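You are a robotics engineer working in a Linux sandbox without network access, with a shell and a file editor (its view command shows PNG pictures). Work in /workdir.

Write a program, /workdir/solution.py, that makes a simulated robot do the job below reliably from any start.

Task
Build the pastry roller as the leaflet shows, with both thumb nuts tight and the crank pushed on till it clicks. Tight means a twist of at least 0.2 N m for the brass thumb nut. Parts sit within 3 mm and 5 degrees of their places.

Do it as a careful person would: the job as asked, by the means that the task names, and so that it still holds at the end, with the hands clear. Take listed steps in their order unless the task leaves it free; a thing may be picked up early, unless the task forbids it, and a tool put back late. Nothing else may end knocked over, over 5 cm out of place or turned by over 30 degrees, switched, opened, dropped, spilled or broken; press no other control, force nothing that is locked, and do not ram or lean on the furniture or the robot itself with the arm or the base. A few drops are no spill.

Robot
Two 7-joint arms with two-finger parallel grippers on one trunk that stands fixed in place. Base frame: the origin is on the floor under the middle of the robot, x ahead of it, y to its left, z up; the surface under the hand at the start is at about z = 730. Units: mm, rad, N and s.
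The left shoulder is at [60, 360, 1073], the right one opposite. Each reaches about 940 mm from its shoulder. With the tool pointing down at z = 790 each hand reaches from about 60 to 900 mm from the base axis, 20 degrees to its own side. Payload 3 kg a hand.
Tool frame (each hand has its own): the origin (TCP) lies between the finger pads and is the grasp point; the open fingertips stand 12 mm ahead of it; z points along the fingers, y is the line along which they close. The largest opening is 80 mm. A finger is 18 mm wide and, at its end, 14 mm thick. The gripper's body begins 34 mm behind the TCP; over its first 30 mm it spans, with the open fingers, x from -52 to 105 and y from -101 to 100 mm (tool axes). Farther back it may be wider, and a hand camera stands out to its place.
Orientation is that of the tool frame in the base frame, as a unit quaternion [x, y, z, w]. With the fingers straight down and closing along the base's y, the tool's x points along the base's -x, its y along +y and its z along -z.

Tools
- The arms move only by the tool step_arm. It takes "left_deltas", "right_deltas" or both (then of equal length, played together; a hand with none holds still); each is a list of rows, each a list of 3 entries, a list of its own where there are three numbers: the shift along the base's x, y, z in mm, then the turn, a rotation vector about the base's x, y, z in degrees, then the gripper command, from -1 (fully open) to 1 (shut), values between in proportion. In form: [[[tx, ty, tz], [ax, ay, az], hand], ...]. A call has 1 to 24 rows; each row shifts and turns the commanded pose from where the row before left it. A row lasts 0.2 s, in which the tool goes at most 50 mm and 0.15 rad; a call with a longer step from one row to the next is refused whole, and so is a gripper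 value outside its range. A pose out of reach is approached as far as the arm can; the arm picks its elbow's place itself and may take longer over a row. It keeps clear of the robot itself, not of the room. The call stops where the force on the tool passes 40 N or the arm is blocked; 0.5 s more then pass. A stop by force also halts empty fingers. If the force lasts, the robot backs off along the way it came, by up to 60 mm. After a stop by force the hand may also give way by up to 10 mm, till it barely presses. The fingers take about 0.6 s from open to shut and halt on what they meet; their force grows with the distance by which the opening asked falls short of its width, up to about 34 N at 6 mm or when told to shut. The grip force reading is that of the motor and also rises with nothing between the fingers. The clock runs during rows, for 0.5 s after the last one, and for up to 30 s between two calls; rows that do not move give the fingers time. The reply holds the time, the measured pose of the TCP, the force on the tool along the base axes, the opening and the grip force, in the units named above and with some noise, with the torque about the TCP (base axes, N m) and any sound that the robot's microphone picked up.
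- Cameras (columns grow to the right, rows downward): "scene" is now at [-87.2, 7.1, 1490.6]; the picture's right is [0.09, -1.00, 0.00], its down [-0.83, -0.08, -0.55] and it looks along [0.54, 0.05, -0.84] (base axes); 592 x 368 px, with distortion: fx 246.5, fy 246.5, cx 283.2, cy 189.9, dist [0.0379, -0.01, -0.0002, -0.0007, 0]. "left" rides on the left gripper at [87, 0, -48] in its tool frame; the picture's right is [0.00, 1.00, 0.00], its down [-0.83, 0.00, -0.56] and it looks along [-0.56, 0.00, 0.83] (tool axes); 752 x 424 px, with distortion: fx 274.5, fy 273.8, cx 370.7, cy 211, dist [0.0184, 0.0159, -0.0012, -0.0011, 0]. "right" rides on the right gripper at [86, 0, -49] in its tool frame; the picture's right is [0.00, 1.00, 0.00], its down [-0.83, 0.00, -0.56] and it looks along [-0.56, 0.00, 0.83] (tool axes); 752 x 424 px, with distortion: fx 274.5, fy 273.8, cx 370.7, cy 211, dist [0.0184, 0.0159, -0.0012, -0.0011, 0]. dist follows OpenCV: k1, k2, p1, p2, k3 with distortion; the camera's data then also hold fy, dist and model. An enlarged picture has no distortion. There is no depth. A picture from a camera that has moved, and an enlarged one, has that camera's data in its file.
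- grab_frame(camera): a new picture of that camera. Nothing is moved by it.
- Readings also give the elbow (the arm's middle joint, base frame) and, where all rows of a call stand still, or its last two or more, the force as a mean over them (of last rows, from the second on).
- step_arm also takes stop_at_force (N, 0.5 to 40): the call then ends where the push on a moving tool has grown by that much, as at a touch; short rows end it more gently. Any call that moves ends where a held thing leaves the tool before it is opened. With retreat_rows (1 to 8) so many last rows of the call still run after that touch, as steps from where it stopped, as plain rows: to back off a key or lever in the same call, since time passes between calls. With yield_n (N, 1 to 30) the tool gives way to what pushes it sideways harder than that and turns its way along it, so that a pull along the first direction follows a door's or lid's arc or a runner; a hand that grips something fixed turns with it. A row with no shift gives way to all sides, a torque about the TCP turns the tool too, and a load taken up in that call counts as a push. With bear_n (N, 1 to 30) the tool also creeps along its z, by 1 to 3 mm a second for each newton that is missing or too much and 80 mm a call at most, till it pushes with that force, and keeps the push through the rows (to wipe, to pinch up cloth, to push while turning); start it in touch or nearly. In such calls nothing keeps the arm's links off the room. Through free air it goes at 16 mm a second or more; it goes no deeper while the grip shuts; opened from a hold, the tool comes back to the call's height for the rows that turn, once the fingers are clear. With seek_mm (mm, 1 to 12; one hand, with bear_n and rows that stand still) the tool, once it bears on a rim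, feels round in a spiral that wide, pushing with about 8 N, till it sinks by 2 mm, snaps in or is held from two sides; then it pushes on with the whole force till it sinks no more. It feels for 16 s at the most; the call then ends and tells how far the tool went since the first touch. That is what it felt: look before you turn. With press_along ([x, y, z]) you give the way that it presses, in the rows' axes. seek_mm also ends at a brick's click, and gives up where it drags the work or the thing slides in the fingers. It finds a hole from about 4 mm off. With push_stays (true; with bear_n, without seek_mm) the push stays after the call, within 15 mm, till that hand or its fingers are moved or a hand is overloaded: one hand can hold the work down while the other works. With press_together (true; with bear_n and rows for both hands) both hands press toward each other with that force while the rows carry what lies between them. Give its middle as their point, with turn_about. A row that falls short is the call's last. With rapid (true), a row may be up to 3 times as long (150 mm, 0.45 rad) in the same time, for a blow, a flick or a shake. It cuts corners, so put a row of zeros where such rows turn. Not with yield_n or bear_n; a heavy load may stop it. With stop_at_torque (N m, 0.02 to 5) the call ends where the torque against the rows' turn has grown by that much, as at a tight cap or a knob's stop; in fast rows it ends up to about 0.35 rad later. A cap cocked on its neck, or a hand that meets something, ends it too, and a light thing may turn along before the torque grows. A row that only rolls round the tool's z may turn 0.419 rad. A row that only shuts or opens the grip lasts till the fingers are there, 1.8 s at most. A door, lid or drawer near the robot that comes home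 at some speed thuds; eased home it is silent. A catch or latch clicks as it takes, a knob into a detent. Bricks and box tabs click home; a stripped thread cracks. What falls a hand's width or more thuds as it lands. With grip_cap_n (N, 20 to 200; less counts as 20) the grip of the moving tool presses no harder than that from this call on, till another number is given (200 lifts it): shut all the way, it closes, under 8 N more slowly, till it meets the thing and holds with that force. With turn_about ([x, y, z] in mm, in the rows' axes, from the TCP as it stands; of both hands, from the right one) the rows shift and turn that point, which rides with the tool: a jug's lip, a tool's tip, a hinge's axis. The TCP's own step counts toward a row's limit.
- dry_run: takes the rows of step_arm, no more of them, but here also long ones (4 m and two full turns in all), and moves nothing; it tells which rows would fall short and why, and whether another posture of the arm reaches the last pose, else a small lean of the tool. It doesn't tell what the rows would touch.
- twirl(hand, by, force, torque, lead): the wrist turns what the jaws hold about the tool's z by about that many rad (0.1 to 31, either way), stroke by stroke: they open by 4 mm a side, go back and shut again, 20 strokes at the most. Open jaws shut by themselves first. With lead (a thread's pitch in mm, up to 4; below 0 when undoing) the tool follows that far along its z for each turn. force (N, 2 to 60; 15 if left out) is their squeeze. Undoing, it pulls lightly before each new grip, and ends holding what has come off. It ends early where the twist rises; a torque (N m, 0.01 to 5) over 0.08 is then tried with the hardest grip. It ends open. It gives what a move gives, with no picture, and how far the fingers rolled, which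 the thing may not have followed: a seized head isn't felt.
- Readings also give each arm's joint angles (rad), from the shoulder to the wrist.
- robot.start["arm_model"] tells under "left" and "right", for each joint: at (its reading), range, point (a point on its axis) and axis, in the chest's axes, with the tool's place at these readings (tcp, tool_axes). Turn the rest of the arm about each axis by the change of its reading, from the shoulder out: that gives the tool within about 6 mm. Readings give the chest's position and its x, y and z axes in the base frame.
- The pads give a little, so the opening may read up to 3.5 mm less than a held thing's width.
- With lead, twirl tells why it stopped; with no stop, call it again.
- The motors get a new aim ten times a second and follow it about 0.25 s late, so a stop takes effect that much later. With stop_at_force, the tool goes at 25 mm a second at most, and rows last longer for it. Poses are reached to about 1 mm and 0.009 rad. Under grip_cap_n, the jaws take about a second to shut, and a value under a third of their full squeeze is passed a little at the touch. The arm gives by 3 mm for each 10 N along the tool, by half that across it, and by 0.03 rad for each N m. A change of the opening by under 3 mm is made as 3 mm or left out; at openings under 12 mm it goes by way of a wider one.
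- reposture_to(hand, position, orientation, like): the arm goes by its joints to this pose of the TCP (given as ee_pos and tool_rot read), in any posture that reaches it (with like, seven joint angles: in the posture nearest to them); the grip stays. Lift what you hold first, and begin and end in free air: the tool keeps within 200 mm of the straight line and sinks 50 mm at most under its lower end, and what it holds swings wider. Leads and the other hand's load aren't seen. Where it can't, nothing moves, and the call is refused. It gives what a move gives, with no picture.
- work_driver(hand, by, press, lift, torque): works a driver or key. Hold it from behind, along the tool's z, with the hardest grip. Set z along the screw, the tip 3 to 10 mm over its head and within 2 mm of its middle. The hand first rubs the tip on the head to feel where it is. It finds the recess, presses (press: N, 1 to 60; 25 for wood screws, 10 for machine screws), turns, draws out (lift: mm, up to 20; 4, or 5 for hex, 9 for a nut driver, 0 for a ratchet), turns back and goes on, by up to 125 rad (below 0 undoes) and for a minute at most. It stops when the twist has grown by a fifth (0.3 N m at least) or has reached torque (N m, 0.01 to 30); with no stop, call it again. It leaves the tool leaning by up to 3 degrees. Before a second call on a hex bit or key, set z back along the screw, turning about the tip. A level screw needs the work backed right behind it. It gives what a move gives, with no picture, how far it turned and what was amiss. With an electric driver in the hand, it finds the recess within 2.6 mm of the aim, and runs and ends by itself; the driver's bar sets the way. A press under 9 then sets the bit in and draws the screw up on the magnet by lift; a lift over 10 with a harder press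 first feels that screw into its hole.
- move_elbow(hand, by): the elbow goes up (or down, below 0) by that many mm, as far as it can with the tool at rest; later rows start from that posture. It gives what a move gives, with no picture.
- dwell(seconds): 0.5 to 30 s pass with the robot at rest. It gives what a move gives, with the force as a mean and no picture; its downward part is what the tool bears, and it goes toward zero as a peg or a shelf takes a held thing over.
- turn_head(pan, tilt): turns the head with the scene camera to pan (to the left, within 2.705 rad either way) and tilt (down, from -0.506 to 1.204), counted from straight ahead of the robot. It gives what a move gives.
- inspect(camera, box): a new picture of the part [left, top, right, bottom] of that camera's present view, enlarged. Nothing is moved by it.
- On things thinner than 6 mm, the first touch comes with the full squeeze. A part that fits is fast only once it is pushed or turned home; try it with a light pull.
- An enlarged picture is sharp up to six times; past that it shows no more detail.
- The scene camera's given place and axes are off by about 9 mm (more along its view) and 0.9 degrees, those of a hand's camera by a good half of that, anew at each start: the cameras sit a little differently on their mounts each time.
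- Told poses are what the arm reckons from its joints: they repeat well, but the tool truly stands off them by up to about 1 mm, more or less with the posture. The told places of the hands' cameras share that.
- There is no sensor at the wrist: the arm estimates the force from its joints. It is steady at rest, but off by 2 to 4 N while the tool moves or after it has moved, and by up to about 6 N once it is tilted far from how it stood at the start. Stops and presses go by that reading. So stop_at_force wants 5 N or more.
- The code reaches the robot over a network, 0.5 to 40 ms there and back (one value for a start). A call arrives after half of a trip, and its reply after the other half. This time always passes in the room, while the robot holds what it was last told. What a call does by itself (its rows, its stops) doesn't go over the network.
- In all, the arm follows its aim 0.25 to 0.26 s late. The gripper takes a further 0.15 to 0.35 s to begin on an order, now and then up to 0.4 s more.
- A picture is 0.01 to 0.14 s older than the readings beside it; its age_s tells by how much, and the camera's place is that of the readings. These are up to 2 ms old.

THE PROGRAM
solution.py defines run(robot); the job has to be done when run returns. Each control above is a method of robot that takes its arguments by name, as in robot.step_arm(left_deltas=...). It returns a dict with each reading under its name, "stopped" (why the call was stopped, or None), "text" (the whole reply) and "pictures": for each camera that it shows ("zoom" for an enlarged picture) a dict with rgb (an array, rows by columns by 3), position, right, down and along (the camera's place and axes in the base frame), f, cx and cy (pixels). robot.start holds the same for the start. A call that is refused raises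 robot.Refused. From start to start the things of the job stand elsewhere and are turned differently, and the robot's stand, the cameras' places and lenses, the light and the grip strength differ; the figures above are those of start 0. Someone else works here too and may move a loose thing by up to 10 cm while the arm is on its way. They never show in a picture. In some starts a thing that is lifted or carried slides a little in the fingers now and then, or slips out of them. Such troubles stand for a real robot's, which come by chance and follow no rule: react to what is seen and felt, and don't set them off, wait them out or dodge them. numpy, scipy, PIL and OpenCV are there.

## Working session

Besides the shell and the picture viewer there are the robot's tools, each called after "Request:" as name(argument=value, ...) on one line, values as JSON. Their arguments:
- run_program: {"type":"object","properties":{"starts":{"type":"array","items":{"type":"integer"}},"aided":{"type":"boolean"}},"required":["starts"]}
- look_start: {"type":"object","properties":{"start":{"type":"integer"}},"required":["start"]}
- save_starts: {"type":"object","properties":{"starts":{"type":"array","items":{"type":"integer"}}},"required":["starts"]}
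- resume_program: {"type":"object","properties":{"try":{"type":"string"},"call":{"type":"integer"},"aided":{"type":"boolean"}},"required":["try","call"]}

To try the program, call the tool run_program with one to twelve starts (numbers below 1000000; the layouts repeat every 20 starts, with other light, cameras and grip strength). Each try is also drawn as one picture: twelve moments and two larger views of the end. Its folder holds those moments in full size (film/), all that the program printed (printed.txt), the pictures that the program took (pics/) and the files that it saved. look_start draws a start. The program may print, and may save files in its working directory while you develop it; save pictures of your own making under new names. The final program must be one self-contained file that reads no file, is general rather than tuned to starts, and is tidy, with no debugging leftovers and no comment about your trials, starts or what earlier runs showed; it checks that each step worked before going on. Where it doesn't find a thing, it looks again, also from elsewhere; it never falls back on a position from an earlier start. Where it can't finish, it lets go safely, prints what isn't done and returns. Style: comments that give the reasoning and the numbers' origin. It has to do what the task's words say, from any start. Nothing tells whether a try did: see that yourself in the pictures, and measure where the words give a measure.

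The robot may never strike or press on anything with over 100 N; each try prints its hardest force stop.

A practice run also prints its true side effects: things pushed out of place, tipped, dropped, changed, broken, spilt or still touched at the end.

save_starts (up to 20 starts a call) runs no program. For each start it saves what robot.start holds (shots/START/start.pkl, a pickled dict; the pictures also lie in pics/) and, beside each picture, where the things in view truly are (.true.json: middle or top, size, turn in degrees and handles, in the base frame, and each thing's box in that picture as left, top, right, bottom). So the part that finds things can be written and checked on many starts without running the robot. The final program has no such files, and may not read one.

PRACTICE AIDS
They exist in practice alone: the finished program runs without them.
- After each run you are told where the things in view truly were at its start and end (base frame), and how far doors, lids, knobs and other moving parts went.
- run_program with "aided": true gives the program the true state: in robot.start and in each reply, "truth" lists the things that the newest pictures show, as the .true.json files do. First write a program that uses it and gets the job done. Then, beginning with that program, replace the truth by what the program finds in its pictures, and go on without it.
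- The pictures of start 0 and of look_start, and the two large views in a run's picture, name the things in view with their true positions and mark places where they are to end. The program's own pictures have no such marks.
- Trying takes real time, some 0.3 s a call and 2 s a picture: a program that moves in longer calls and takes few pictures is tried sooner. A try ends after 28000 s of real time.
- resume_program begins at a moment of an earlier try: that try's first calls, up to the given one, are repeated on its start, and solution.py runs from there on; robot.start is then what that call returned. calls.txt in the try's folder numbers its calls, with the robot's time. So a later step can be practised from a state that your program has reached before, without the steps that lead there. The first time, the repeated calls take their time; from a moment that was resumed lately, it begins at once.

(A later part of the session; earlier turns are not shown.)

```bash
cd /workdir && cat src/80_job.py
```

```text
# ---------------------------------------------------------------- the job


class Job:
    def __init__(self, robot):
        self.world, readings = World(), dict(robot.start)
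        self.hands = self.left, self.right = [Hand(robot, name, readings, self.world) for name in ("left", "right")]
        self.left.other, self.right.other = self.right, self.left
        self.groups, self.surveys = leaflet_steps(), 0

    # ---- getting to know the bench

    def rise(self):
        """Up over the leaflet's top, which is at 995."""
        for hand in self.hands:
            hand.move(shifted(hand.aim, (-40, 0, 1110 - hand.aim[2, 3])), 45)

    def overview(self, x, y):
        views = []
        for hand in self.hands:
            for lean in (25, -5):
                hand.travel(hand.arm.solve(frame((x, y * hand.side, 1110), downward(0, lean))[None])[0][0])
                views.append(hand.picture())
        return views

    def get_bearings(self, x, y):
        """Find the furniture and the base, and on the base how each camera sits on its mount."""
        world = self.world
        views = self.overview(x, y)
        world.board = find_board(views)
        world.leaflet = find_leaflet(views, world.board)
        world.base = Thing(BASE, find_base(views), True)
        world.things = [world.base]
        for hand in self.hands[::-1]:
            hand.mount[:] = np.eye(4)
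            around = hand.views_of(world.base.skin, 8, (220, 340), (34, 20, 5, -10), 9, world.base)
            world.base.pose, edges = calibrate(BASE.shape, world.base.pose, around)
            if edges < SEEN:
                raise Trouble(f"the {hand.name} camera's pictures of the base don't agree")
        world.board = fit(BOARD, world.board, views, (12, 8, 5), FLAT)[0]
        world.leaflet = find_leaflet(views, world.board)

    def survey(self):
        """Find all loose parts anew; every other time from other places, which also reach the bench's far corners."""
        world, views = self.world, []
        xs, ys = (((-95, 105), (350, 150, -50, -250, -420)), ((-150, 10, 200), (480, 260, 50, -150, -340, -470)))[self.surveys % 2]
        self.surveys += 1
        for k, y in enumerate(ys):
            for x in xs[::1 if k % 2 else -1]:
                views += (self.left if y > 0 else self.right).view_down(carry(world.board, (x, y, 10)), 310, (125, 220))
        follow_base(best_views(views, world.base.place + 150 * Z) or views, world)
        world.things = [t for t in world.things if t.built]
        find_parts(views, world, {kind: kind.count - sum(t.kind is kind for t in world.things) for kind in PARTS})

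    def close_views(self, hand, points, kind, thing):
        """Two pictures, by this hand if it can get there, as the other one sees things some 2 mm off."""
        distance = 150 + kind.shape.radius
        return attempt(lambda looking, *how: looking.views_of(points, 2, *how, without=thing),
                       [(hand, (distance,)), (hand.other, (distance,)), (hand, (distance + 80,), (34, 10, -5, -20))])

    def examine(self, hand, thing):
        """A close look from two sides tells how the thing lies."""
        world, kind = self.world, thing.kind
        views = self.close_views(hand, thing.skin + np.sign(thing.skin - thing.place) * 12, thing.kind, thing)
        pose, edges = locate(kind, carry(thing.pose, kind.patch), 12, views, world, thing)
        if edges < SEEN:
            world.things.remove(thing)
            raise Trouble(f"the {kind.name} isn't where it was")
        thing.pose, thing.examined = pose, True

    # ---- taking and laying down

    def take(self, way):
        hand, thing, world = way.hand, way.thing, self.world
        hand.set_opening(way.opening)
        hand.travel(way.posture)
        # Someone may have moved it while the arm was on its way.
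        pose, edges = fit(thing.kind.shape, thing.pose, [hand.picture(thing.skin)], (5, 3, 2, 1.5), FLAT, world.solids(thing))
        thing.examined = False
        if edges < SEEN or np.abs(carry(pose, thing.kind.shape.skin) - thing.skin).max() > 5:
            raise Trouble(f"the {thing.kind.name} doesn't lie as it did")
        tool = pose @ way.grasp.pose
        hand.correct(backed(tool, Way.BACK))
        above = hand.aim
        try:
            if hand.move(backed(above, -Way.BACK), 4, TOUCH):
                raise Trouble(f"the fingers met something beside the {thing.kind.name}")
            hand.set_opening(0)
            # The pads give, so the opening reads up to 3.5 mm short.
            if not -4.5 < hand.read("width") - way.grasp.width < 2:
                raise Trouble(f"the fingers didn't shut on the {thing.kind.name} as planned")
        except Trouble:
            hand.shunned.append(way.posture)
            hand.set_opening(way.opening)
            hand.move(above, 10)
            raise
        world.things.remove(thing)
        hand.held, hand.grip = thing, inverse(way.grasp.pose)
        hand.move(above, 8)

    def let_go(self, hand):
        thing, hand.held = hand.held, None
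        thing.pose = hand.pose @ hand.grip
        hand.set_opening(hand.grasp.width + 12)
        return thing

    def lay_down(self, hand, step):
        """Lay the held thing on a free spot, as near as can be to how it is built in."""
        k, pose, q, _ = plan_laying(hand, hand.held, step, [hand.grasp], [0])
        if k is None:
            raise Trouble(f"there is no spot to lay the {hand.held.kind.name} on")
        hand.travel(q)
        above = hand.aim
        if hand.move(shifted(above, -31 * Z), 3, TOUCH) and (above - hand.pose)[2, 3] < 18:
            self.world.taken_spots.append(carry(pose, hand.held.kind.shape.skin))
            hand.move(above, 10)
            raise Trouble(f"something lies where the {hand.held.kind.name} was to be laid")
        thing = self.let_go(hand)
        thing.pose = laid_flat(thing.kind, thing.pose, self.world)
        self.world.things.append(thing)
        hand.move(above, 10)

    # ---- building in

    def slide_in(self, hand, step, place):
        """Line the part up by eye and bring it in as far as it and the hand go. Tell whether that is far enough."""
        world = self.world
        close = hand.look_at_load([carry(shifted(world.base.pose @ place, (step.hover - 20) * step.outward(world)), step.kind.shape.skin)])
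        follow_base([close, hand.picture(world.base.skin)], world, [(step.kind.shape, hand.pose @ hand.grip)])
        here, hover = step.stages(world.base.pose @ place @ inverse(hand.grip), world)[:2]
        if np.abs(gap_between(hand.pose, here) * np.repeat([1, 60], 3)).max() > 10:
            return False        # so large a change is planned anew
        if step.peek.any():
            hand.move(nudged(hand.aim, gap_between(hand.pose, hover)), 10)
        hand.correct(hover)
        depths, outward = np.arange(0, step.hover + 1.0), step.outward(world)
        free = np.cumprod(world.gap(shifted(hover, -depths[:, None] * outward), hand.grasp.width + 12) > Hand.ROOM)
        last = min(step.hover + 1 - free.sum(), step.let_go)
        still_out = lambda: step.miss(hand.pose @ hand.grip, world)[0]
        if hand.move(shifted(hand.aim, (last - step.hover) * outward), 1.5, CAUGHT) and still_out() > step.let_go + 3:
            # The holes have 0.6 mm of play, less than the pictures may be off.
            hand.seek(-outward)
            if still_out() < last:
                hand.move(shifted(hand.aim, (last - still_out()) * outward), 3)
        # A part that catches on one side tips in the fingers before any force is felt.
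        hand.look_at_load()
        out, aside, askew = step.miss(hand.pose @ hand.grip, world)
        return out < step.let_go + 3 and aside < 4 and askew < 5

    def seat(self, hand, step):
        world = self.world
        # Seeking only shifts the part; what it can't mend is a wrong turn.
        for twist in (0, 0, 0.8, -0.8):
            k, place, q, _ = plan_seating(hand, step, [hand.grasp], [0])
            if k is None:
                break
            hand.travel(q)
            start, outward = hand.aim, step.outward(world)
            try:
                if self.slide_in(hand, step, place @ frame(R=turn(Z, twist))):
                    if step.kind is CRANK:
                        self.click_on(hand, step)
                    self.let_go(hand)
                    return
            finally:
                if hand.held or step.kind is not CRANK:
                    hand.move(shifted(hand.aim, max((start - hand.aim)[:3, 3] @ outward, 0) * outward), 10)
                else:
                    hand.move(backed(hand.aim, 60), 10)
        raise Trouble(f"the {step.name} doesn't go in as it is held")

    def confirm(self, hand, step):
        """Whether the part is in its place; a nut rests higher, on its thread. A hand close by looks first from there."""
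        world, place = self.world, self.world.base.pose @ step.places[0]
        points = carry(shifted(place, [0 * Z, 25 * step.outward(world)]), step.kind.shape.skin).reshape(-1, 3)
        for near in (True, False) if np.linalg.norm((hand.pose - place)[:3, 3]) < 170 else (False,):
            pose, edges = step.sought([hand.picture(points)] if near else self.close_views(hand, points, step.kind, None), world)
            out, aside, askew = step.miss(pose, world)
            # Its neighbours' edges alone answer for up to a third of its own.
            if edges > (SURE if near else 0.36) and out < (step.let_go + 3 if step.kind is NUT else 2.5) and aside < 2.5 and askew < 4:
                # The rods hold most parts closer to their places than a picture tells.
                step.thing, step.done = Thing(step.kind, pose if step.kind in (NUT, CRANK) else place, True), step.kind is not NUT
                world.things.append(step.thing)
                return True
        return False

    def tighten(self, step):
        """Run the nut down its thread; the twist asked for is half as much again as tight."""
        world, nut = self.world, step.thing
        # 9 mm over the nut's middle the pads span its rim, and their tips pass over the short rod beside it.
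        tools = np.array([frame(nut.place + 9 * Z, downward(yaw)) for yaw in range(0, 360, 20)])
        options = []
        for hand in self.hands:
            q, cost = hand.straight([backed(tools, d) for d in (30, 0)], 38, nut)
            cost += np.abs(q[:, 6] - (hand.arm.low[6] + hand.arm.high[6]) / 2) + np.abs(q - hand.read("joint angles")).sum(1) / 4
            options.append((cost.min(), q[cost.argmin()], hand))
        cost, q, hand = min(options, key=lambda o: o[0])
        if cost == np.inf:
            raise Trouble(f"no hand can turn the {step.name}")
        hand.set_opening(38)
        hand.travel(q)
        tight = False
        try:
            for _ in range(7):
                nut.pose, edges = step.sought([hand.picture(nut.skin)], world)
                if edges < SEEN:
                    raise Trouble(f"the {step.name} isn't seen on its rod")
                if tight:
                    if step.miss(nut.pose, world)[0] > 2.5:
                        raise Trouble(f"the {step.name} is stuck above the plate")
                    return
                upright = frame(nut.place + 9 * Z, downward(heading(-hand.pose[:3, 0])))
                hand.move(upright, 5, TOUCH)
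                hand.correct(upright)
                reply = hand.call("twirl", hand=hand.name, by=31, lead=1.25, torque=0.3)
                hand.aim, tight = hand.pose, "torque asked for" in (reply["stopped"] or "")
            raise Trouble(f"the {step.name} doesn't get tight")
        finally:
            hand.move(backed(hand.aim, 30), 10)

    def click_on(self, hand, step):
        """Push the crank home while the other hand backs the roller's far end, so that the base isn't shoved."""
        base, backing, inward = self.world.base.pose, hand.other, -step.outward(self.world)
        # Leaning out by 20 degrees, the shut fingers meet the axle with their edge, 12.6 mm in from the TCP and 8.2 below.
        brace = base @ frame((0, 82.5 + 12.6, step.places[0, 2, 3] + 8.2), downward(-90, -20))
        hand.stays = True
        try:
            q, cost = backing.straight([shifted(brace, out * inward)[None] for out in (25, 8)], 0)
            if cost[0] == np.inf:
                raise Trouble("the left hand can't back the roller")
            backing.set_opening(0)
            backing.travel(q[0])
            away = backing.aim
            try:
                backing.move(shifted(brace, 6 * inward), 5)
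                self.press(hand, backing, inward)
            finally:
                backing.move(away, 5)
                backing.park()
        finally:
            hand.stays = False

    def press(self, hand, backing, inward):
        """Close in from both sides by small steps, each time with the hand that pushes less, till it clicks."""
        hand.move(shifted(hand.aim, -2 * inward), 2)
        ways = {hand: inward, backing: -inward}
        hand.clicked = backing.clicked = False
        idle = {h: h.read("ft_force") @ way for h, way in ways.items()}
        pushes = lambda: {h: idle[h] - h.read("ft_force") @ way for h, way in ways.items()}
        try:
            for _ in range(45):
                # The robot itself stops at 40 N.
                weaker = min(ways, key=pushes().get)
                if pushes()[weaker] > 36:
                    break
                weaker.move(shifted(weaker.aim, 0.8 * ways[weaker]))
                if weaker.clicked:
                    return
            raise Trouble("the crank didn't click")
        finally:
            for _ in range(14):
                stronger = max(ways, key=pushes().get)
                if pushes()[stronger] < 4:
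                    break
                stronger.move(shifted(stronger.aim, -1.2 * ways[stronger]))

    # ---- the steps

    def advance(self, steps):
        """Do the next thing toward getting one of these steps done."""
        world, kind = self.world, steps[0].kind
        for step in steps:
            if step.thing:
                self.tighten(step)
                step.done = True
                return
        if len(world.loose(kind)) < len(steps):
            self.survey()
        if len(world.loose(kind)) < len(steps):
            # One that slipped out over its place may have dropped right in.
            if any(self.confirm(step.tried, step) for step in steps if step.tried):
                return
            if not world.loose(kind):
                raise Trouble(f"no {kind.name} was found")
        try:
            way = plan(self.hands, world.loose(kind), steps)
        except Trouble:
            thing = min(world.loose(kind), key=lambda t: t.examined)
            self.examine(self.left if thing.place[1] > 0 else self.right, thing)
            way = plan(self.hands, world.loose(kind), steps)
        if not way.thing.examined:
            self.examine(way.hand, way.thing)
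            way = plan(self.hands, [way.thing], steps)
        self.take(way)
        if not way.step:
            return self.lay_down(way.hand, steps[0])
        way.step.tried = way.hand
        self.seat(way.hand, way.step)
        if not self.confirm(way.hand, way.step):
            raise Trouble(f"the {way.step.name} isn't seen in its place")

    def empty_hands(self, step):
        for hand in self.hands:
            if hand.held:
                self.lay_down(hand, step)

    def get_clear(self):
        for hand in self.hands:
            hand.get_clear()

    def build(self):
        self.rise()
        attempt(self.get_bearings, ((450, 200), (400, 120), (520, 280)))
        for steps in self.groups:
            for _ in range(14):
                if todo := [step for step in steps if not step.done]:
                    try:
                        self.empty_hands(todo[0])
                        self.advance(todo)
                    except Trouble as why:
                        print(f"Trying again: {why}.")
                        self.get_clear()
            if not all(step.done for step in steps):
                return

    def finish(self):
        todo = [step for steps in self.groups for step in steps if not step.done]
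        for _ in range(3 * bool(todo)):
            with contextlib.suppress(Trouble):
                self.empty_hands(todo[0])
        self.get_clear()
        print("Not done: " + ", ".join(step.name for step in todo) + "." if todo else "The pastry roller is built.")


def attempt(action, variants):
    for arguments in variants:
        try:
            return action(*arguments)
        except Trouble as why:
            last = why
            print(f"Trying again: {why}.")
    raise last


def run(robot):
    job = Job(robot)
    try:
        job.build()
    except Trouble as why:
        print(f"Giving up: {why}.")
    job.finish()
```

```bash
cd /workdir && cat src/60_hand.py src/70_plan.py
```

```text
# ---------------------------------------------------------------- moving and looking

TOUCH = 7.0     # N; the force reading is off by up to 4 N in a move
CAUGHT = 9.0    # N; a chamfer that guides a part in adds some 5 N, and the base slides from 20 N on


class Hand:
    """One arm with its gripper and camera."""

    SLACK = 0.08        # rad kept from the joints' ends, where the robot would swing its elbow out
    LEAN = 62           # degrees from straight down beyond which the gripper's body would lie on the bench
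    ROOM = 2.0          # mm kept from things when grasping: the errors of a picture and of a pose

    def __init__(self, robot, name, readings, world):
        self.robot, self.name, self.readings, self.world = robot, name, readings, world
        self.arm = Arm(readings["arm_model"][name], frame(readings["chest position"], np.transpose(readings["chest axes"])))
        self.side = 1 if name == "left" else -1
        self.home = self.arm.solve(frame((390, 400 * self.side + 20, 1200), downward(0))[None])[0][0]
        self.aim, self.opening, self.other = self.pose, 80.0, None
        self.stays = False                      # if not, it goes home whenever the other hand travels
        self.held, self.grip = None, None       # the thing in the fingers, and its pose in the tool's frame
        self.shunned = []                       # postures in which, or on the way to which, something went wrong
        self.clicked = False
        self.mount = np.eye(4)
        self.lens = View(readings["pictures"][name], self.mount)
        self.camera = inverse(self.pose) @ self.lens.told

    @property
    def pose(self):
        return frame(self.read("ee_pos"), Rotation.from_quat(self.read("tool_rot")).as_matrix())

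    @property
    def load(self):
        return (self.held.kind.shape, self.grip) if self.held else None

    @property
    def grasp(self):
        return Grasp(inverse(self.grip), float(self.read("width")) + 1, 0)

    def read(self, what):
        return np.array(self.readings[f"{self.name}_{what}"])

    def call(self, control, **arguments):
        try:
            reply = getattr(self.robot, control)(**arguments)
        except self.robot.Refused as why:
            raise Trouble(f"{control} was refused: {why}")
        self.readings.update(reply)
        self.clicked |= "snap" in (reply.get("heard") or "")
        if self.held and ("left the tool" in (reply.get("stopped") or "") or self.read("width") < 3):
            name, self.held, self.aim = self.held.kind.name, None, self.pose
            raise Slip(f"the {name} has slipped out")
        return reply

    # ---- short straight moves

    def rows(self, target, step):
        shift, turning = np.split(gap_between(self.aim, target), 2)
        n = max(1, math.ceil(np.linalg.norm(shift) / step), math.ceil(np.linalg.norm(turning) / 0.1))
        return [[(shift / n).tolist(), np.degrees(turning / n).tolist(), 1 - self.opening / 40]] * n

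    def move(self, target, step=25.0, feel=None):
        """Go straight to a pose. With feel, stop at a touch of that many N and tell whether there was one."""
        rows, options = self.rows(target, step), {"stop_at_force": feel} if feel else {}
        for first in range(0, len(rows), 24):
            reply = self.call("step_arm", **{f"{self.name}_deltas": rows[first:first + 24]}, **options)
            if reply["stopped"]:
                self.aim = self.pose
                if feel and "as much as was asked" in reply["stopped"]:
                    return True
                raise Trouble(reply["stopped"])
        self.aim = target
        if np.linalg.norm(self.pose[:3, 3] - target[:3, 3]) > 10:
            self.aim = self.pose
            raise Trouble(f"the {self.name} hand didn't get where it was sent")
        return False

    def correct(self, wanted):
        """Bring the measured pose to the wanted one, whatever the arm sags under its load."""
        self.move(nudged(self.aim, gap_between(self.pose, wanted)), 10)

    def seek(self, way):
        """Bear on a rim along a way, feel round for the hole and push on into it."""
        self.call("step_arm", **{f"{self.name}_deltas": self.rows(self.aim, 1) * 4}, bear_n=8, seek_mm=4, press_along=way.tolist())
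        self.aim = self.pose

    def set_opening(self, width):
        """0 shuts with the full squeeze."""
        self.opening = min(width, 80.0)
        self.move(self.aim)

    # ---- longer ways, joint by joint

    def arm_gap(self, q):
        """For each posture, the room left between the links and the furniture, the roller and the robot itself."""
        balls, radii = self.arm.balls(q), Arm.RADII
        others = self.other.arm.balls((self.other.read("joint angles") if self.other.stays else self.other.home)[None])
        apart = lambda a, b: np.linalg.norm(a[:, :, None] - b[:, None], axis=3)
        gaps = [(apart(balls[:, 3:], others) - radii[3:, None] - radii).min((1, 2)) - 35,
                (apart(balls[:, 7:], balls[:, :3]) - radii[7:, None] - radii[:3]).min((1, 2)) + 15]
        if self.world.leaflet is not None:
            gaps.append((self.world.off_room(balls[:, 3:-1]) - radii[3:-1]).min(1))
        if self.world.base:
            frame_box = Box((-30, 30), (-105, 85), (0, LONG_ROD))
            gaps.append((frame_box.distance(carry(inverse(self.world.base.pose), balls[:, 3:-1])) - radii[3:-1]).min(1))
        return np.min(gaps, 0)

    def postures(self, tools):
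        """A posture for each tool pose and its cost: infinite without one, higher near the joints' ends."""
        q, slack = self.arm.solve(tools)
        return q, self.posture_cost(q, slack)

    def posture_cost(self, q, slack):
        cost = 0.15 / np.maximum(slack, 0.01) + 0.5 * (q[:, [2, 4]] ** 2).sum(1) + 0.5 * np.maximum(q[:, 1], 0) ** 2
        for shunned in self.shunned:
            cost += 4 * np.exp(-((q - shunned) ** 2).sum(1) / 0.4 ** 2)
        room = self.arm_gap(q)
        return np.where((slack > self.SLACK) & (room > 0), cost + np.clip(1 - room / 30, 0, 1), np.inf)

    def straight(self, stages, opening, without=None):
        """Rate straight moves, given as stacks of poses from first to last: the first postures, and the costs."""
        lean = lean_of(stages[0])
        gaps, q, cost = np.where(lean < self.LEAN, 25.0, 0), np.zeros((len(lean), 7)), np.full(len(lean), np.inf)
        for tools in stages[::-1]:
            ok = gaps > self.ROOM
            if ok.any():
                gaps[ok] = np.minimum(gaps[ok], self.world.gap(tools[ok], opening, without))
        ok = gaps > self.ROOM
        if ok.any():
            q[ok], first = self.postures(stages[0][ok])
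            last = self.posture_cost(*self.arm.follow(q[ok], stages[-1][ok]))
            cost[ok] = np.maximum(first, last) + 4 / gaps[ok] + (lean[ok] / 25) ** 2
        return q, cost

    def gap(self, tools):
        return self.world.gap(tools, float(self.read("width")), load=self.load)

    def free_between(self, a, b, stair=False):
        """Whether the hand keeps 12 mm from everything; near the way's ends, nearly as much as it has there.

        On a stair, which is short and straight, it need only come no nearer than it was at first.
        """
        q = span(a, b, 0.03)
        if self.arm_gap(q).min() < min(self.arm_gap(q[:1])[0], 0) - 3:
            return False
        gaps = self.gap(self.arm.forward(q)[0])
        along = np.linalg.norm(q - a, axis=1)
        needed = min(gaps[0], 5) if stair else np.minimum(gaps[0] + 40 * along, gaps[-1] + 40 * along[::-1])
        return bool(np.all(gaps > np.minimum(12, needed - 1)))

    def stairs(self, q):
        """Postures over this one, ever higher and at last drawn toward the home pose."""
        tool = self.arm.forward(q[None])[0][0]
        outward = unit((tool[:3, 3] - self.arm.shoulder) * [1, 1, 0])
        inward = (self.arm.shoulder + 450 * outward - tool[:3, 3]) * [1, 1, 0]
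        steps = [q]
        for rise, drawn in ((30, 0), (60, 0), (100, 0), (140, 0.05), (180, 0.1), (230, 0.3), (290, 0.6)):
            if tool[2, 3] + rise < 1150:
                for share in (drawn, drawn + 0.3):
                    higher, slack = self.arm.follow(steps[-1][None], shifted(tool, [rise * Z + share * inward]))
                    if slack[0] > 0.03 and self.free_between(steps[-1], higher[0], True):
                        steps.append(higher[0])
                        break
        return steps

    def way_to(self, goal):
        """A free way: up some stairs, across, perhaps by way of the home pose, and down again.

        It crosses as low as it can, but over the rods' height, in case a thing has been moved meanwhile.
        """
        start = self.read("joint angles")
        tools = self.arm.forward(np.array([start, goal]))[0]
        near = np.linalg.norm((tools[0] - tools[1])[:2, 3]) < 30 and np.abs(start - goal).max() < 0.4
        if (near or self.is_high(start) and self.is_high(goal)) and self.free_between(start, goal):
            return [goal]
        up, down = self.stairs(start), self.stairs(goal)
        low = [[0 if self.is_high(q) else 30 - 4 * k for k, q in enumerate(stairs)] for stairs in (up, down)]
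        pairs = sorted(itertools.product(range(len(up)), range(len(down))), key=lambda p: low[0][p[0]] + low[1][p[1]] + sum(p))
        for middle, (i, j) in itertools.product(([], [self.home]), pairs):
            across = [up[i], *middle, down[j]]
            if all(self.free_between(a, b) for a, b in zip(across, across[1:])):
                return self.straightened(up[:i + 1]) + across[1:] + self.straightened(down[j::-1])
        raise Trouble(f"the {self.name} arm has no free way")

    def is_high(self, q):
        lowest = carry(self.arm.forward(q[None])[0][0], hand_probes(self.opening, self.load))[:, 2].min()
        return lowest > BOARD_TOP + LONG_ROD + 5

    def straightened(self, way):
        kept, i = [], 0
        while i < len(way) - 1:
            i = next(j for j in range(len(way) - 1, i, -1) if j == i + 1 or self.free_between(way[i], way[j]))
            kept.append(way[i])
        return kept

    def travel(self, goal):
        """Go to a posture, in stages short enough for the robot to take them as they were checked."""
        if not self.other.stays:
            self.other.park()
        try:
            # Till the furniture is found, the hands stay over the leaflet's top.
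            for q in self.way_to(goal) if self.world.leaflet is not None else [goal]:
                for stage in span(self.read("joint angles"), q, 2.0)[1:]:
                    self.reposture(stage)
        except Trouble as why:
            if not isinstance(why, Slip):
                self.shunned.append(goal)
            raise

    def reposture(self, q):
        tool = self.arm.forward(q[None])[0][0]
        reply = self.call("reposture_to", hand=self.name, position=tool[:3, 3].tolist(), like=q.tolist(),
                          orientation=Rotation.from_matrix(tool[:3, :3]).as_quat().tolist())
        self.aim = self.pose if reply["stopped"] else tool
        if reply["stopped"]:
            raise Trouble(reply["stopped"])

    def park(self):
        if np.abs(self.read("joint angles") - self.home).max() > 0.3:
            stays, self.other.stays = self.other.stays, True
            try:
                self.travel(self.home)
            finally:
                self.other.stays = stays

    def get_clear(self):
        """Go home; where there is no way, rise a little, feeling for what may be in the way, and try again."""
        for _ in range(4):
            with contextlib.suppress(Trouble):
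                return self.park()
            with contextlib.suppress(Trouble):
                self.move(shifted(self.aim, 30 * Z), 5, CAUGHT)

    # ---- pictures

    def picture(self, points=None):
        """An undistorted picture, enlarged as far as the points allow, up to four times."""
        lens, tool = self.lens, self.pose
        lens.told = tool @ self.camera
        low, high = np.zeros(2), lens.size.astype(float)
        if points is not None:
            uv = np.clip(lens.project(points), 0, lens.size)
            half = lens.size * np.clip(((np.ptp(uv, axis=0) + 16) / lens.size).max(), 0.25, 1) / 2
            middle = np.clip((uv.min(0) + uv.max(0)) / 2, half, lens.size - half)
            low, high = middle - half, middle + half
        box = [*np.maximum(low, 0).tolist(), *np.minimum(high, lens.size).tolist()]
        reply = self.call("inspect", camera=self.name, box=box)
        fingers = Shape(hand_solids(float(self.read("width")))[:7], step=50.0)
        return View(reply["pictures"]["zoom"], self.mount, [(fingers, tool)])

    def look_at_load(self, more=()):
        """Find how the thing sits in the fingers; the picture also takes in the further points."""
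        shape, tool = self.held.kind.shape, self.pose
        view = self.picture(np.vstack([carry(tool @ self.grip, shape.skin), *more]))

        def fitted(x, z, degrees):
            # The pads centre it and square it up; between them it can slide and tip.
            slid = tool @ frame((x, 0, z), turn(Y, degrees)) @ self.grip
            return fit(shape, slid, [view], (4, 3, 2, 1.5), (6, 0.5, 6, 1.5, 12, 1.5), self.world.solids(), tool[:3, :3])

        pose, edges = fitted(0, 0, 0)
        if edges < SURE:
            slides = itertools.product((-6, 0, 6), (0, 6), (-24, -12, 0, 12, 24))
            pose, edges = max([(pose, edges + 0.03)] + [fitted(*slide) for slide in slides], key=lambda f: f[1])
        if edges < SEEN:
            raise Trouble(f"the {self.held.kind.name} isn't seen in the fingers")
        self.grip = inverse(tool) @ pose
        return view

    def vantages(self, point, distances, leans):
        """Free postures from which the camera looks at a point: postures, tool poses and costs.

        With a lean of 34 degrees the camera looks straight down.
        """
        tools = []
        for distance, yaw, lean in itertools.product(distances, range(0, 360, 20), leans):
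            R = downward(yaw, lean)
            tools.append(frame(point - R @ carry(self.camera, distance * Z), R))
        tools = np.array(tools)
        q, cost = self.postures(tools)
        keep = np.isfinite(cost)
        keep[keep] = self.gap(tools[keep]) > 15
        return q[keep], tools[keep], cost[keep]

    def views_of(self, points, count, distances=(190,), leans=(10, -5), apart=1.5, without=None):
        """Pictures of the points from that many sides; apart is how unlike they need be, with 1.5 for 65 degrees."""
        centre, some = points.mean(0), points[::1 + len(points) // 40]
        q, tools, cost = self.vantages(centre, distances, leans)
        if len(q) < count:
            raise Trouble(f"the {self.name} camera can't get there")
        for k, eye in enumerate((tools @ self.camera)[:, :3, 3]):
            cost[k] += 8 * hidden_by(self.world.solids(without), some, eye).mean()
        cost += 0.3 * np.abs(q - self.read("joint angles")).sum(1)
        keys = np.column_stack([tools[:, :3, :3].reshape(-1, 9), np.linalg.norm(tools[:, :3, 3] - centre, axis=1) / 100])
        chosen, views = [cost.argmin()], []
        while len(chosen) < count:
            unlike = np.linalg.norm(keys[:, None] - keys[chosen], axis=2).min(1)
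            chosen.append(np.where(unlike > 0, np.minimum(unlike, apart) - 0.3 * cost, -np.inf).argmax())
        while chosen:
            self.travel(q[chosen.pop(np.abs(q[chosen] - self.read("joint angles")).sum(1).argmin())])
            views.append(self.picture(points))
        return views

    def view_down(self, point, distance, half_sides):
        """A picture from as nearly straight above as can be, its long side across the robot."""
        q, tools, cost = self.vantages(point, (distance,), (34, 20, 5, -10))
        if not len(q):
            return []
        cameras = tools @ self.camera
        cost += 20 * cameras[:, 2, 2] + 3 * np.abs(cameras[:, 0, 0]) + 0.3 * np.abs(q - self.read("joint angles")).sum(1)
        self.travel(q[cost.argmin()])
        return [self.picture(point + np.array([(a, b, 0) for a in (-1, 1) for b in (-1, 1)]) * (*half_sides, 0))]

# ---------------------------------------------------------------- the leaflet's steps, and plans for them


class Step:
    """One part's place, in the base's frame.

    places: the poses that count as in place. way: the side from which the part comes in.
    hover: how far out on that side it is clear of the roller. let_go: how far out it may be let go.
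    """

    def __init__(self, kind, side, places, hover, let_go, way=Z):
        self.kind, self.name, self.thing, self.done = kind, f"{side} {kind.name}".strip(), None, False
        self.places = np.array([place @ twin for place in places for twin in kind.twins])
        self.hover, self.let_go, self.way = hover, let_go, way
        # A long part hides the base from the camera, so it is lined up from 75 mm nearer the robot.
        self.peek = -75 * X * (kind in (WOOD, STEEL, PLATE))
        self.tried = None       # the hand that last brought a part to it

    def outward(self, world):
        return world.base.pose[:3, :3] @ self.way

    def miss(self, pose, world):
        """How far a part is out along its way and off to the side, in mm, and by how many degrees it is askew."""
        local = inverse(world.base.pose) @ pose
        off = local[:3, 3] - self.places[0, :3, 3]
        axes = [self.kind.axis] if self.kind.axis is not None else [X, Y]
        askew = min(max(angle(local[:3, :3] @ a, place[:3, :3] @ a) for a in axes) for place in self.places)
        return off @ self.way, np.linalg.norm(np.cross(off, self.way)), askew

    def sought(self, views, world):
        """The pose, at the place or on the way to it, that fits the pictures best, and the share of its edges there."""
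        shape, others, base = self.kind.shape, world.solids(self.thing), world.base.pose
        place = base @ self.places[0]
        if self.kind is CRANK:
            place = max((place @ frame(R=turn(Y, a)) for a in range(0, 360, 3)), key=lambda T: support(shape, T, views, others, 4))
        poses = shifted(place, np.arange(0, self.hover - 13, 2.0)[:, None] * self.outward(world))
        pose = max(poses, key=lambda T: support(shape, T, views, others, 2.5))
        trust = np.where(np.r_[self.way, self.way] == 0, (0.7, 0.7, 0.7, 2, 2, 2), 4)
        return fit(shape, pose, views, (3, 2, 1.5), trust, others, base[:3, :3])

    def stages(self, tools, world):
        """Where the tool lines the part up, and its way in."""
        shifts = [self.peek + self.hover * self.way] + [out * self.way for out in span(self.hover, self.let_go, 20)]
        return [shifted(tools, world.base.pose[:3, :3] @ shift) for shift in shifts]


def leaflet_steps():
    """The steps in the leaflet's order; the two of one picture come in either order."""
    over_rods = LONG_ROD + 13

    def blocks(kind, bottom):
        # 15 mm down both rods a block can only slide home; the hand can't follow it there for the rods.
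        middle = bottom + kind.shape.skin[:, 2].max()
        return [Step(kind, side, [frame((0, y, middle), turn(Z, 90))], over_rods - bottom, SHORT_ROD - 15 - bottom)
                for side, y in (("left", 70), ("right", -70))]

    def between(kind, axle):
        return [Step(kind, "", [frame((0, 0, axle))], over_rods + 20 - axle, 1)]

    wood, steel, plate = BASE_TOP + 28, BASE_TOP + 28 + 41.5, BASE_TOP + 28 + 41.5 + 26
    # A nut slips 9 mm over the rod's tip before its thread takes, 11 mm short of the plate.
    nuts = [Step(NUT, side, [frame((x, y, plate + 15.5))], over_rods - plate - 5.5, 12)
            for side, x, y in (("left", -20, 70), ("right", 20, -70))]
    # The crank goes 17.5 mm over the shaft. It is pushed on lying level and then swings down by itself.
    level = [frame((0, -86, steel), turn(Y, side + roll)) for side in (0, 180) for roll in (-20, -10, 0, 10, 20)]
    return [blocks(SEAT, BASE_TOP), between(WOOD, wood), blocks(SPACER, wood), between(STEEL, steel), blocks(COVER, steel),
            [Step(PLATE, "", [frame((0, 0, plate))], over_rods - plate, 1)], nuts, [Step(CRANK, "", level, 26, 4, -Y)]]


class Way:
    """A way to take a thing, and, once planned, the step that it goes to or None if it is only laid elsewhere."""

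    BACK = 45       # mm before the grasp, where the hand looks once more

    def __init__(self, hand, thing, grasp, opening, posture, cost):
        self.hand, self.thing, self.grasp, self.opening, self.posture, self.cost = hand, thing, grasp, opening, posture, cost
        self.step = None


def ways_to_take(hand, thing):
    ways = []
    for width in {g.width for g in thing.kind.grasps}:
        grasps = [g for g in thing.kind.grasps if g.width == width]
        for spare, worse in ((16, 0), (8, 1)):
            if grasps:
                tools = thing.pose @ np.array([g.pose for g in grasps])
                q, cost = hand.straight([backed(tools, d) for d in (Way.BACK, 20, 0)], width + spare, thing)
                ways += [Way(hand, thing, g, width + spare, p, c + g.cost + worse) for g, p, c in zip(grasps, q, cost) if c < np.inf]
                grasps = [g for g, c in zip(grasps, cost) if c == np.inf]
    return ways


def cheapest(hand, tools, costs, openings, stages, without=None, most_lean=Hand.LEAN):
    """Of many tool poses, with costs so far, the best for a straight move: its index, first posture and whole cost."""
    leans = lean_of(tools)
    least = costs + (leans / 25) ** 2
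    order = [k for k in least.argsort() if leans[k] < most_lean]
    best = (None, None, np.inf)
    for chunk in (np.array(order[k:k + 96]) for k in range(0, min(len(order), 2000), 96)):
        if least[chunk[0]] + 1 > best[2]:
            break
        for opening in set(openings[chunk]):
            some = chunk[openings[chunk] == opening]
            q, cost = hand.straight(stages(tools[some]), opening, without)
            k = (cost + costs[some]).argmin()
            if cost[k] + costs[some[k]] < best[2]:
                best = some[k], q[k], cost[k] + costs[some[k]]
    return best


def plan_seating(hand, step, grasps, costs, without=None):
    """The best of these grasps for putting a part in: its index, the part's place, the posture before it, the cost."""
    world, n = hand.world, len(step.places)
    tools = (world.base.pose @ step.places)[None] @ np.array([g.pose for g in grasps])[:, None]
    openings = np.repeat([g.width + 12 for g in grasps], n)
    # A hand that leans by more than 35 degrees has its camera too low or too steep to line the part up.
    k, q, cost = cheapest(hand, tools.reshape(-1, 4, 4), np.repeat(costs, n), openings,
                          lambda T: step.stages(T, world), without, 35)
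    return (None, None, None, cost) if k is None else (k // n, step.places[k % n], q, cost)


def free_spots(world, thing):
    """A few roomy spots on the board, well within both arms' reach; the rollers' chocks take up its left end."""
    radius = thing.kind.shape.radius
    spots = carry(world.board, grid(span(radius - 165, 165 - radius, 25), span(radius - 395, 170 - radius, 25), 0).reshape(-1, 3))
    skins = np.vstack([t.skin[::4] for t in world.things if t is not thing] + world.taken_spots)
    room = np.linalg.norm(spots[:, None, :2] - skins[:, :2], axis=2).min(1) - radius
    cost = np.where(room > 5, 60 / np.clip(room, 5, 100), np.inf) + np.linalg.norm(spots[:, :2] - (500, -150), axis=1) / 200
    chosen = []
    while len(chosen) < 4 and cost.min() < np.inf:
        chosen.append((spots[cost.argmin()], cost.min()))
        cost[np.linalg.norm(spots - chosen[-1][0], axis=1) < 70] = np.inf
    return chosen


def plan_laying(hand, thing, step, grasps, costs):
    """The best of these grasps for laying a thing down as near as can be to how it is built in.

    Returns the grasp's index, the thing's pose, the posture over it and the cost.
    """
    kind, world, lies = thing.kind, hand.world, []
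    rests = {(rest @ twin)[2].round(2).tobytes(): rest @ twin for rest, _ in kind.rests for twin in kind.twins}.values()
    for (k, grasp), rest, tilt in itertools.product(enumerate(grasps), rests, (0, -10, 10)):
        # Let go 10 degrees off, a block or a nut still drops on the face that is down.
        R = turn(rest[:3, :3] @ grasp.pose[:3, 1], tilt) @ rest[:3, :3]
        lean = lean_of(frame(R=R) @ grasp.pose)
        if lean < Hand.LEAN:
            upset = math.degrees(math.acos(np.clip((step.places[:, 2, :3] @ rest[2, :3]).max(), -1, 1)))
            lies.append((costs[k] + upset / 7 + abs(tilt) / 10 + (lean / 25) ** 2, k, R, (lean / 25) ** 2))
    options = []
    for cost, k, R, counted in sorted(lies, key=lambda lie: lie[0]):
        lie = frame(-(kind.shape.skin @ R[2]).min() * Z, R)
        corners = hand_probes(grasps[k].width + 12)
        # Where the fingertips would touch down first, the thing is let go up to 5 mm over the board.
        drop = max(0, Hand.ROOM + 0.2 - carry(lie @ grasps[k].pose, corners)[:, 2].min())
        if drop < 5 and len(options) < 12:
            options.append((cost - counted + drop / 3, k, shifted(lie, drop * Z)))
    options = [(cost + extra, k, frame(spot, turn(Z, yaw)) @ lie)
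               for (spot, extra), (cost, k, lie), yaw in itertools.product(free_spots(world, thing), options, range(0, 360, 20))]
    if not options:
        return None, None, None, np.inf
    costs, ks, poses = map(np.array, zip(*options))
    # Turned as it will be built in, it needs the least of the wrist afterwards.
    costs += 1.5 - np.einsum("aij,bij->ab", poses[:, :3, :3], step.places[:, :3, :3]).max(1) / 2
    tools, openings = poses @ np.array([grasps[k].pose for k in ks]), np.array([grasps[k].width + 12 for k in ks])
    i, q, cost = cheapest(hand, tools, costs, openings, lambda T: [shifted(T, up * Z) for up in (30, 0)], thing)
    return (None, None, None, cost) if i is None else (ks[i], poses[i], q, cost)


def plan(hands, things, steps):
    """The best way to get one of the things into one of the steps, or else nearer to that."""
    direct, ways = [], [ways for thing in things for hand in hands if (ways := ways_to_take(hand, thing))]
    for some, step in itertools.product(ways, steps):
        if step.kind is CRANK:      # only on its hub can it be pushed, and only the right arm is on that side
            some = [w for w in some if w.grasp.cost == 0 and w.hand.side < 0]
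        if some:
            k, _, _, cost = plan_seating(some[0].hand, step, [w.grasp for w in some], [w.cost for w in some], some[0].thing)
            if k is not None:
                direct.append((cost, some[k], step))
    if direct:
        _, way, way.step = min(direct, key=lambda d: d[0])
        return way
    aside = [(*plan_laying(some[0].hand, some[0].thing, steps[0], [w.grasp for w in some], [w.cost for w in some]), some) for some in ways]
    k, _, _, cost, some = min(aside, key=lambda a: a[3], default=(None,) * 5)
    if k is None:
        raise Trouble(f"no hand can get at the {steps[0].kind.name}")
    return some[k]
```

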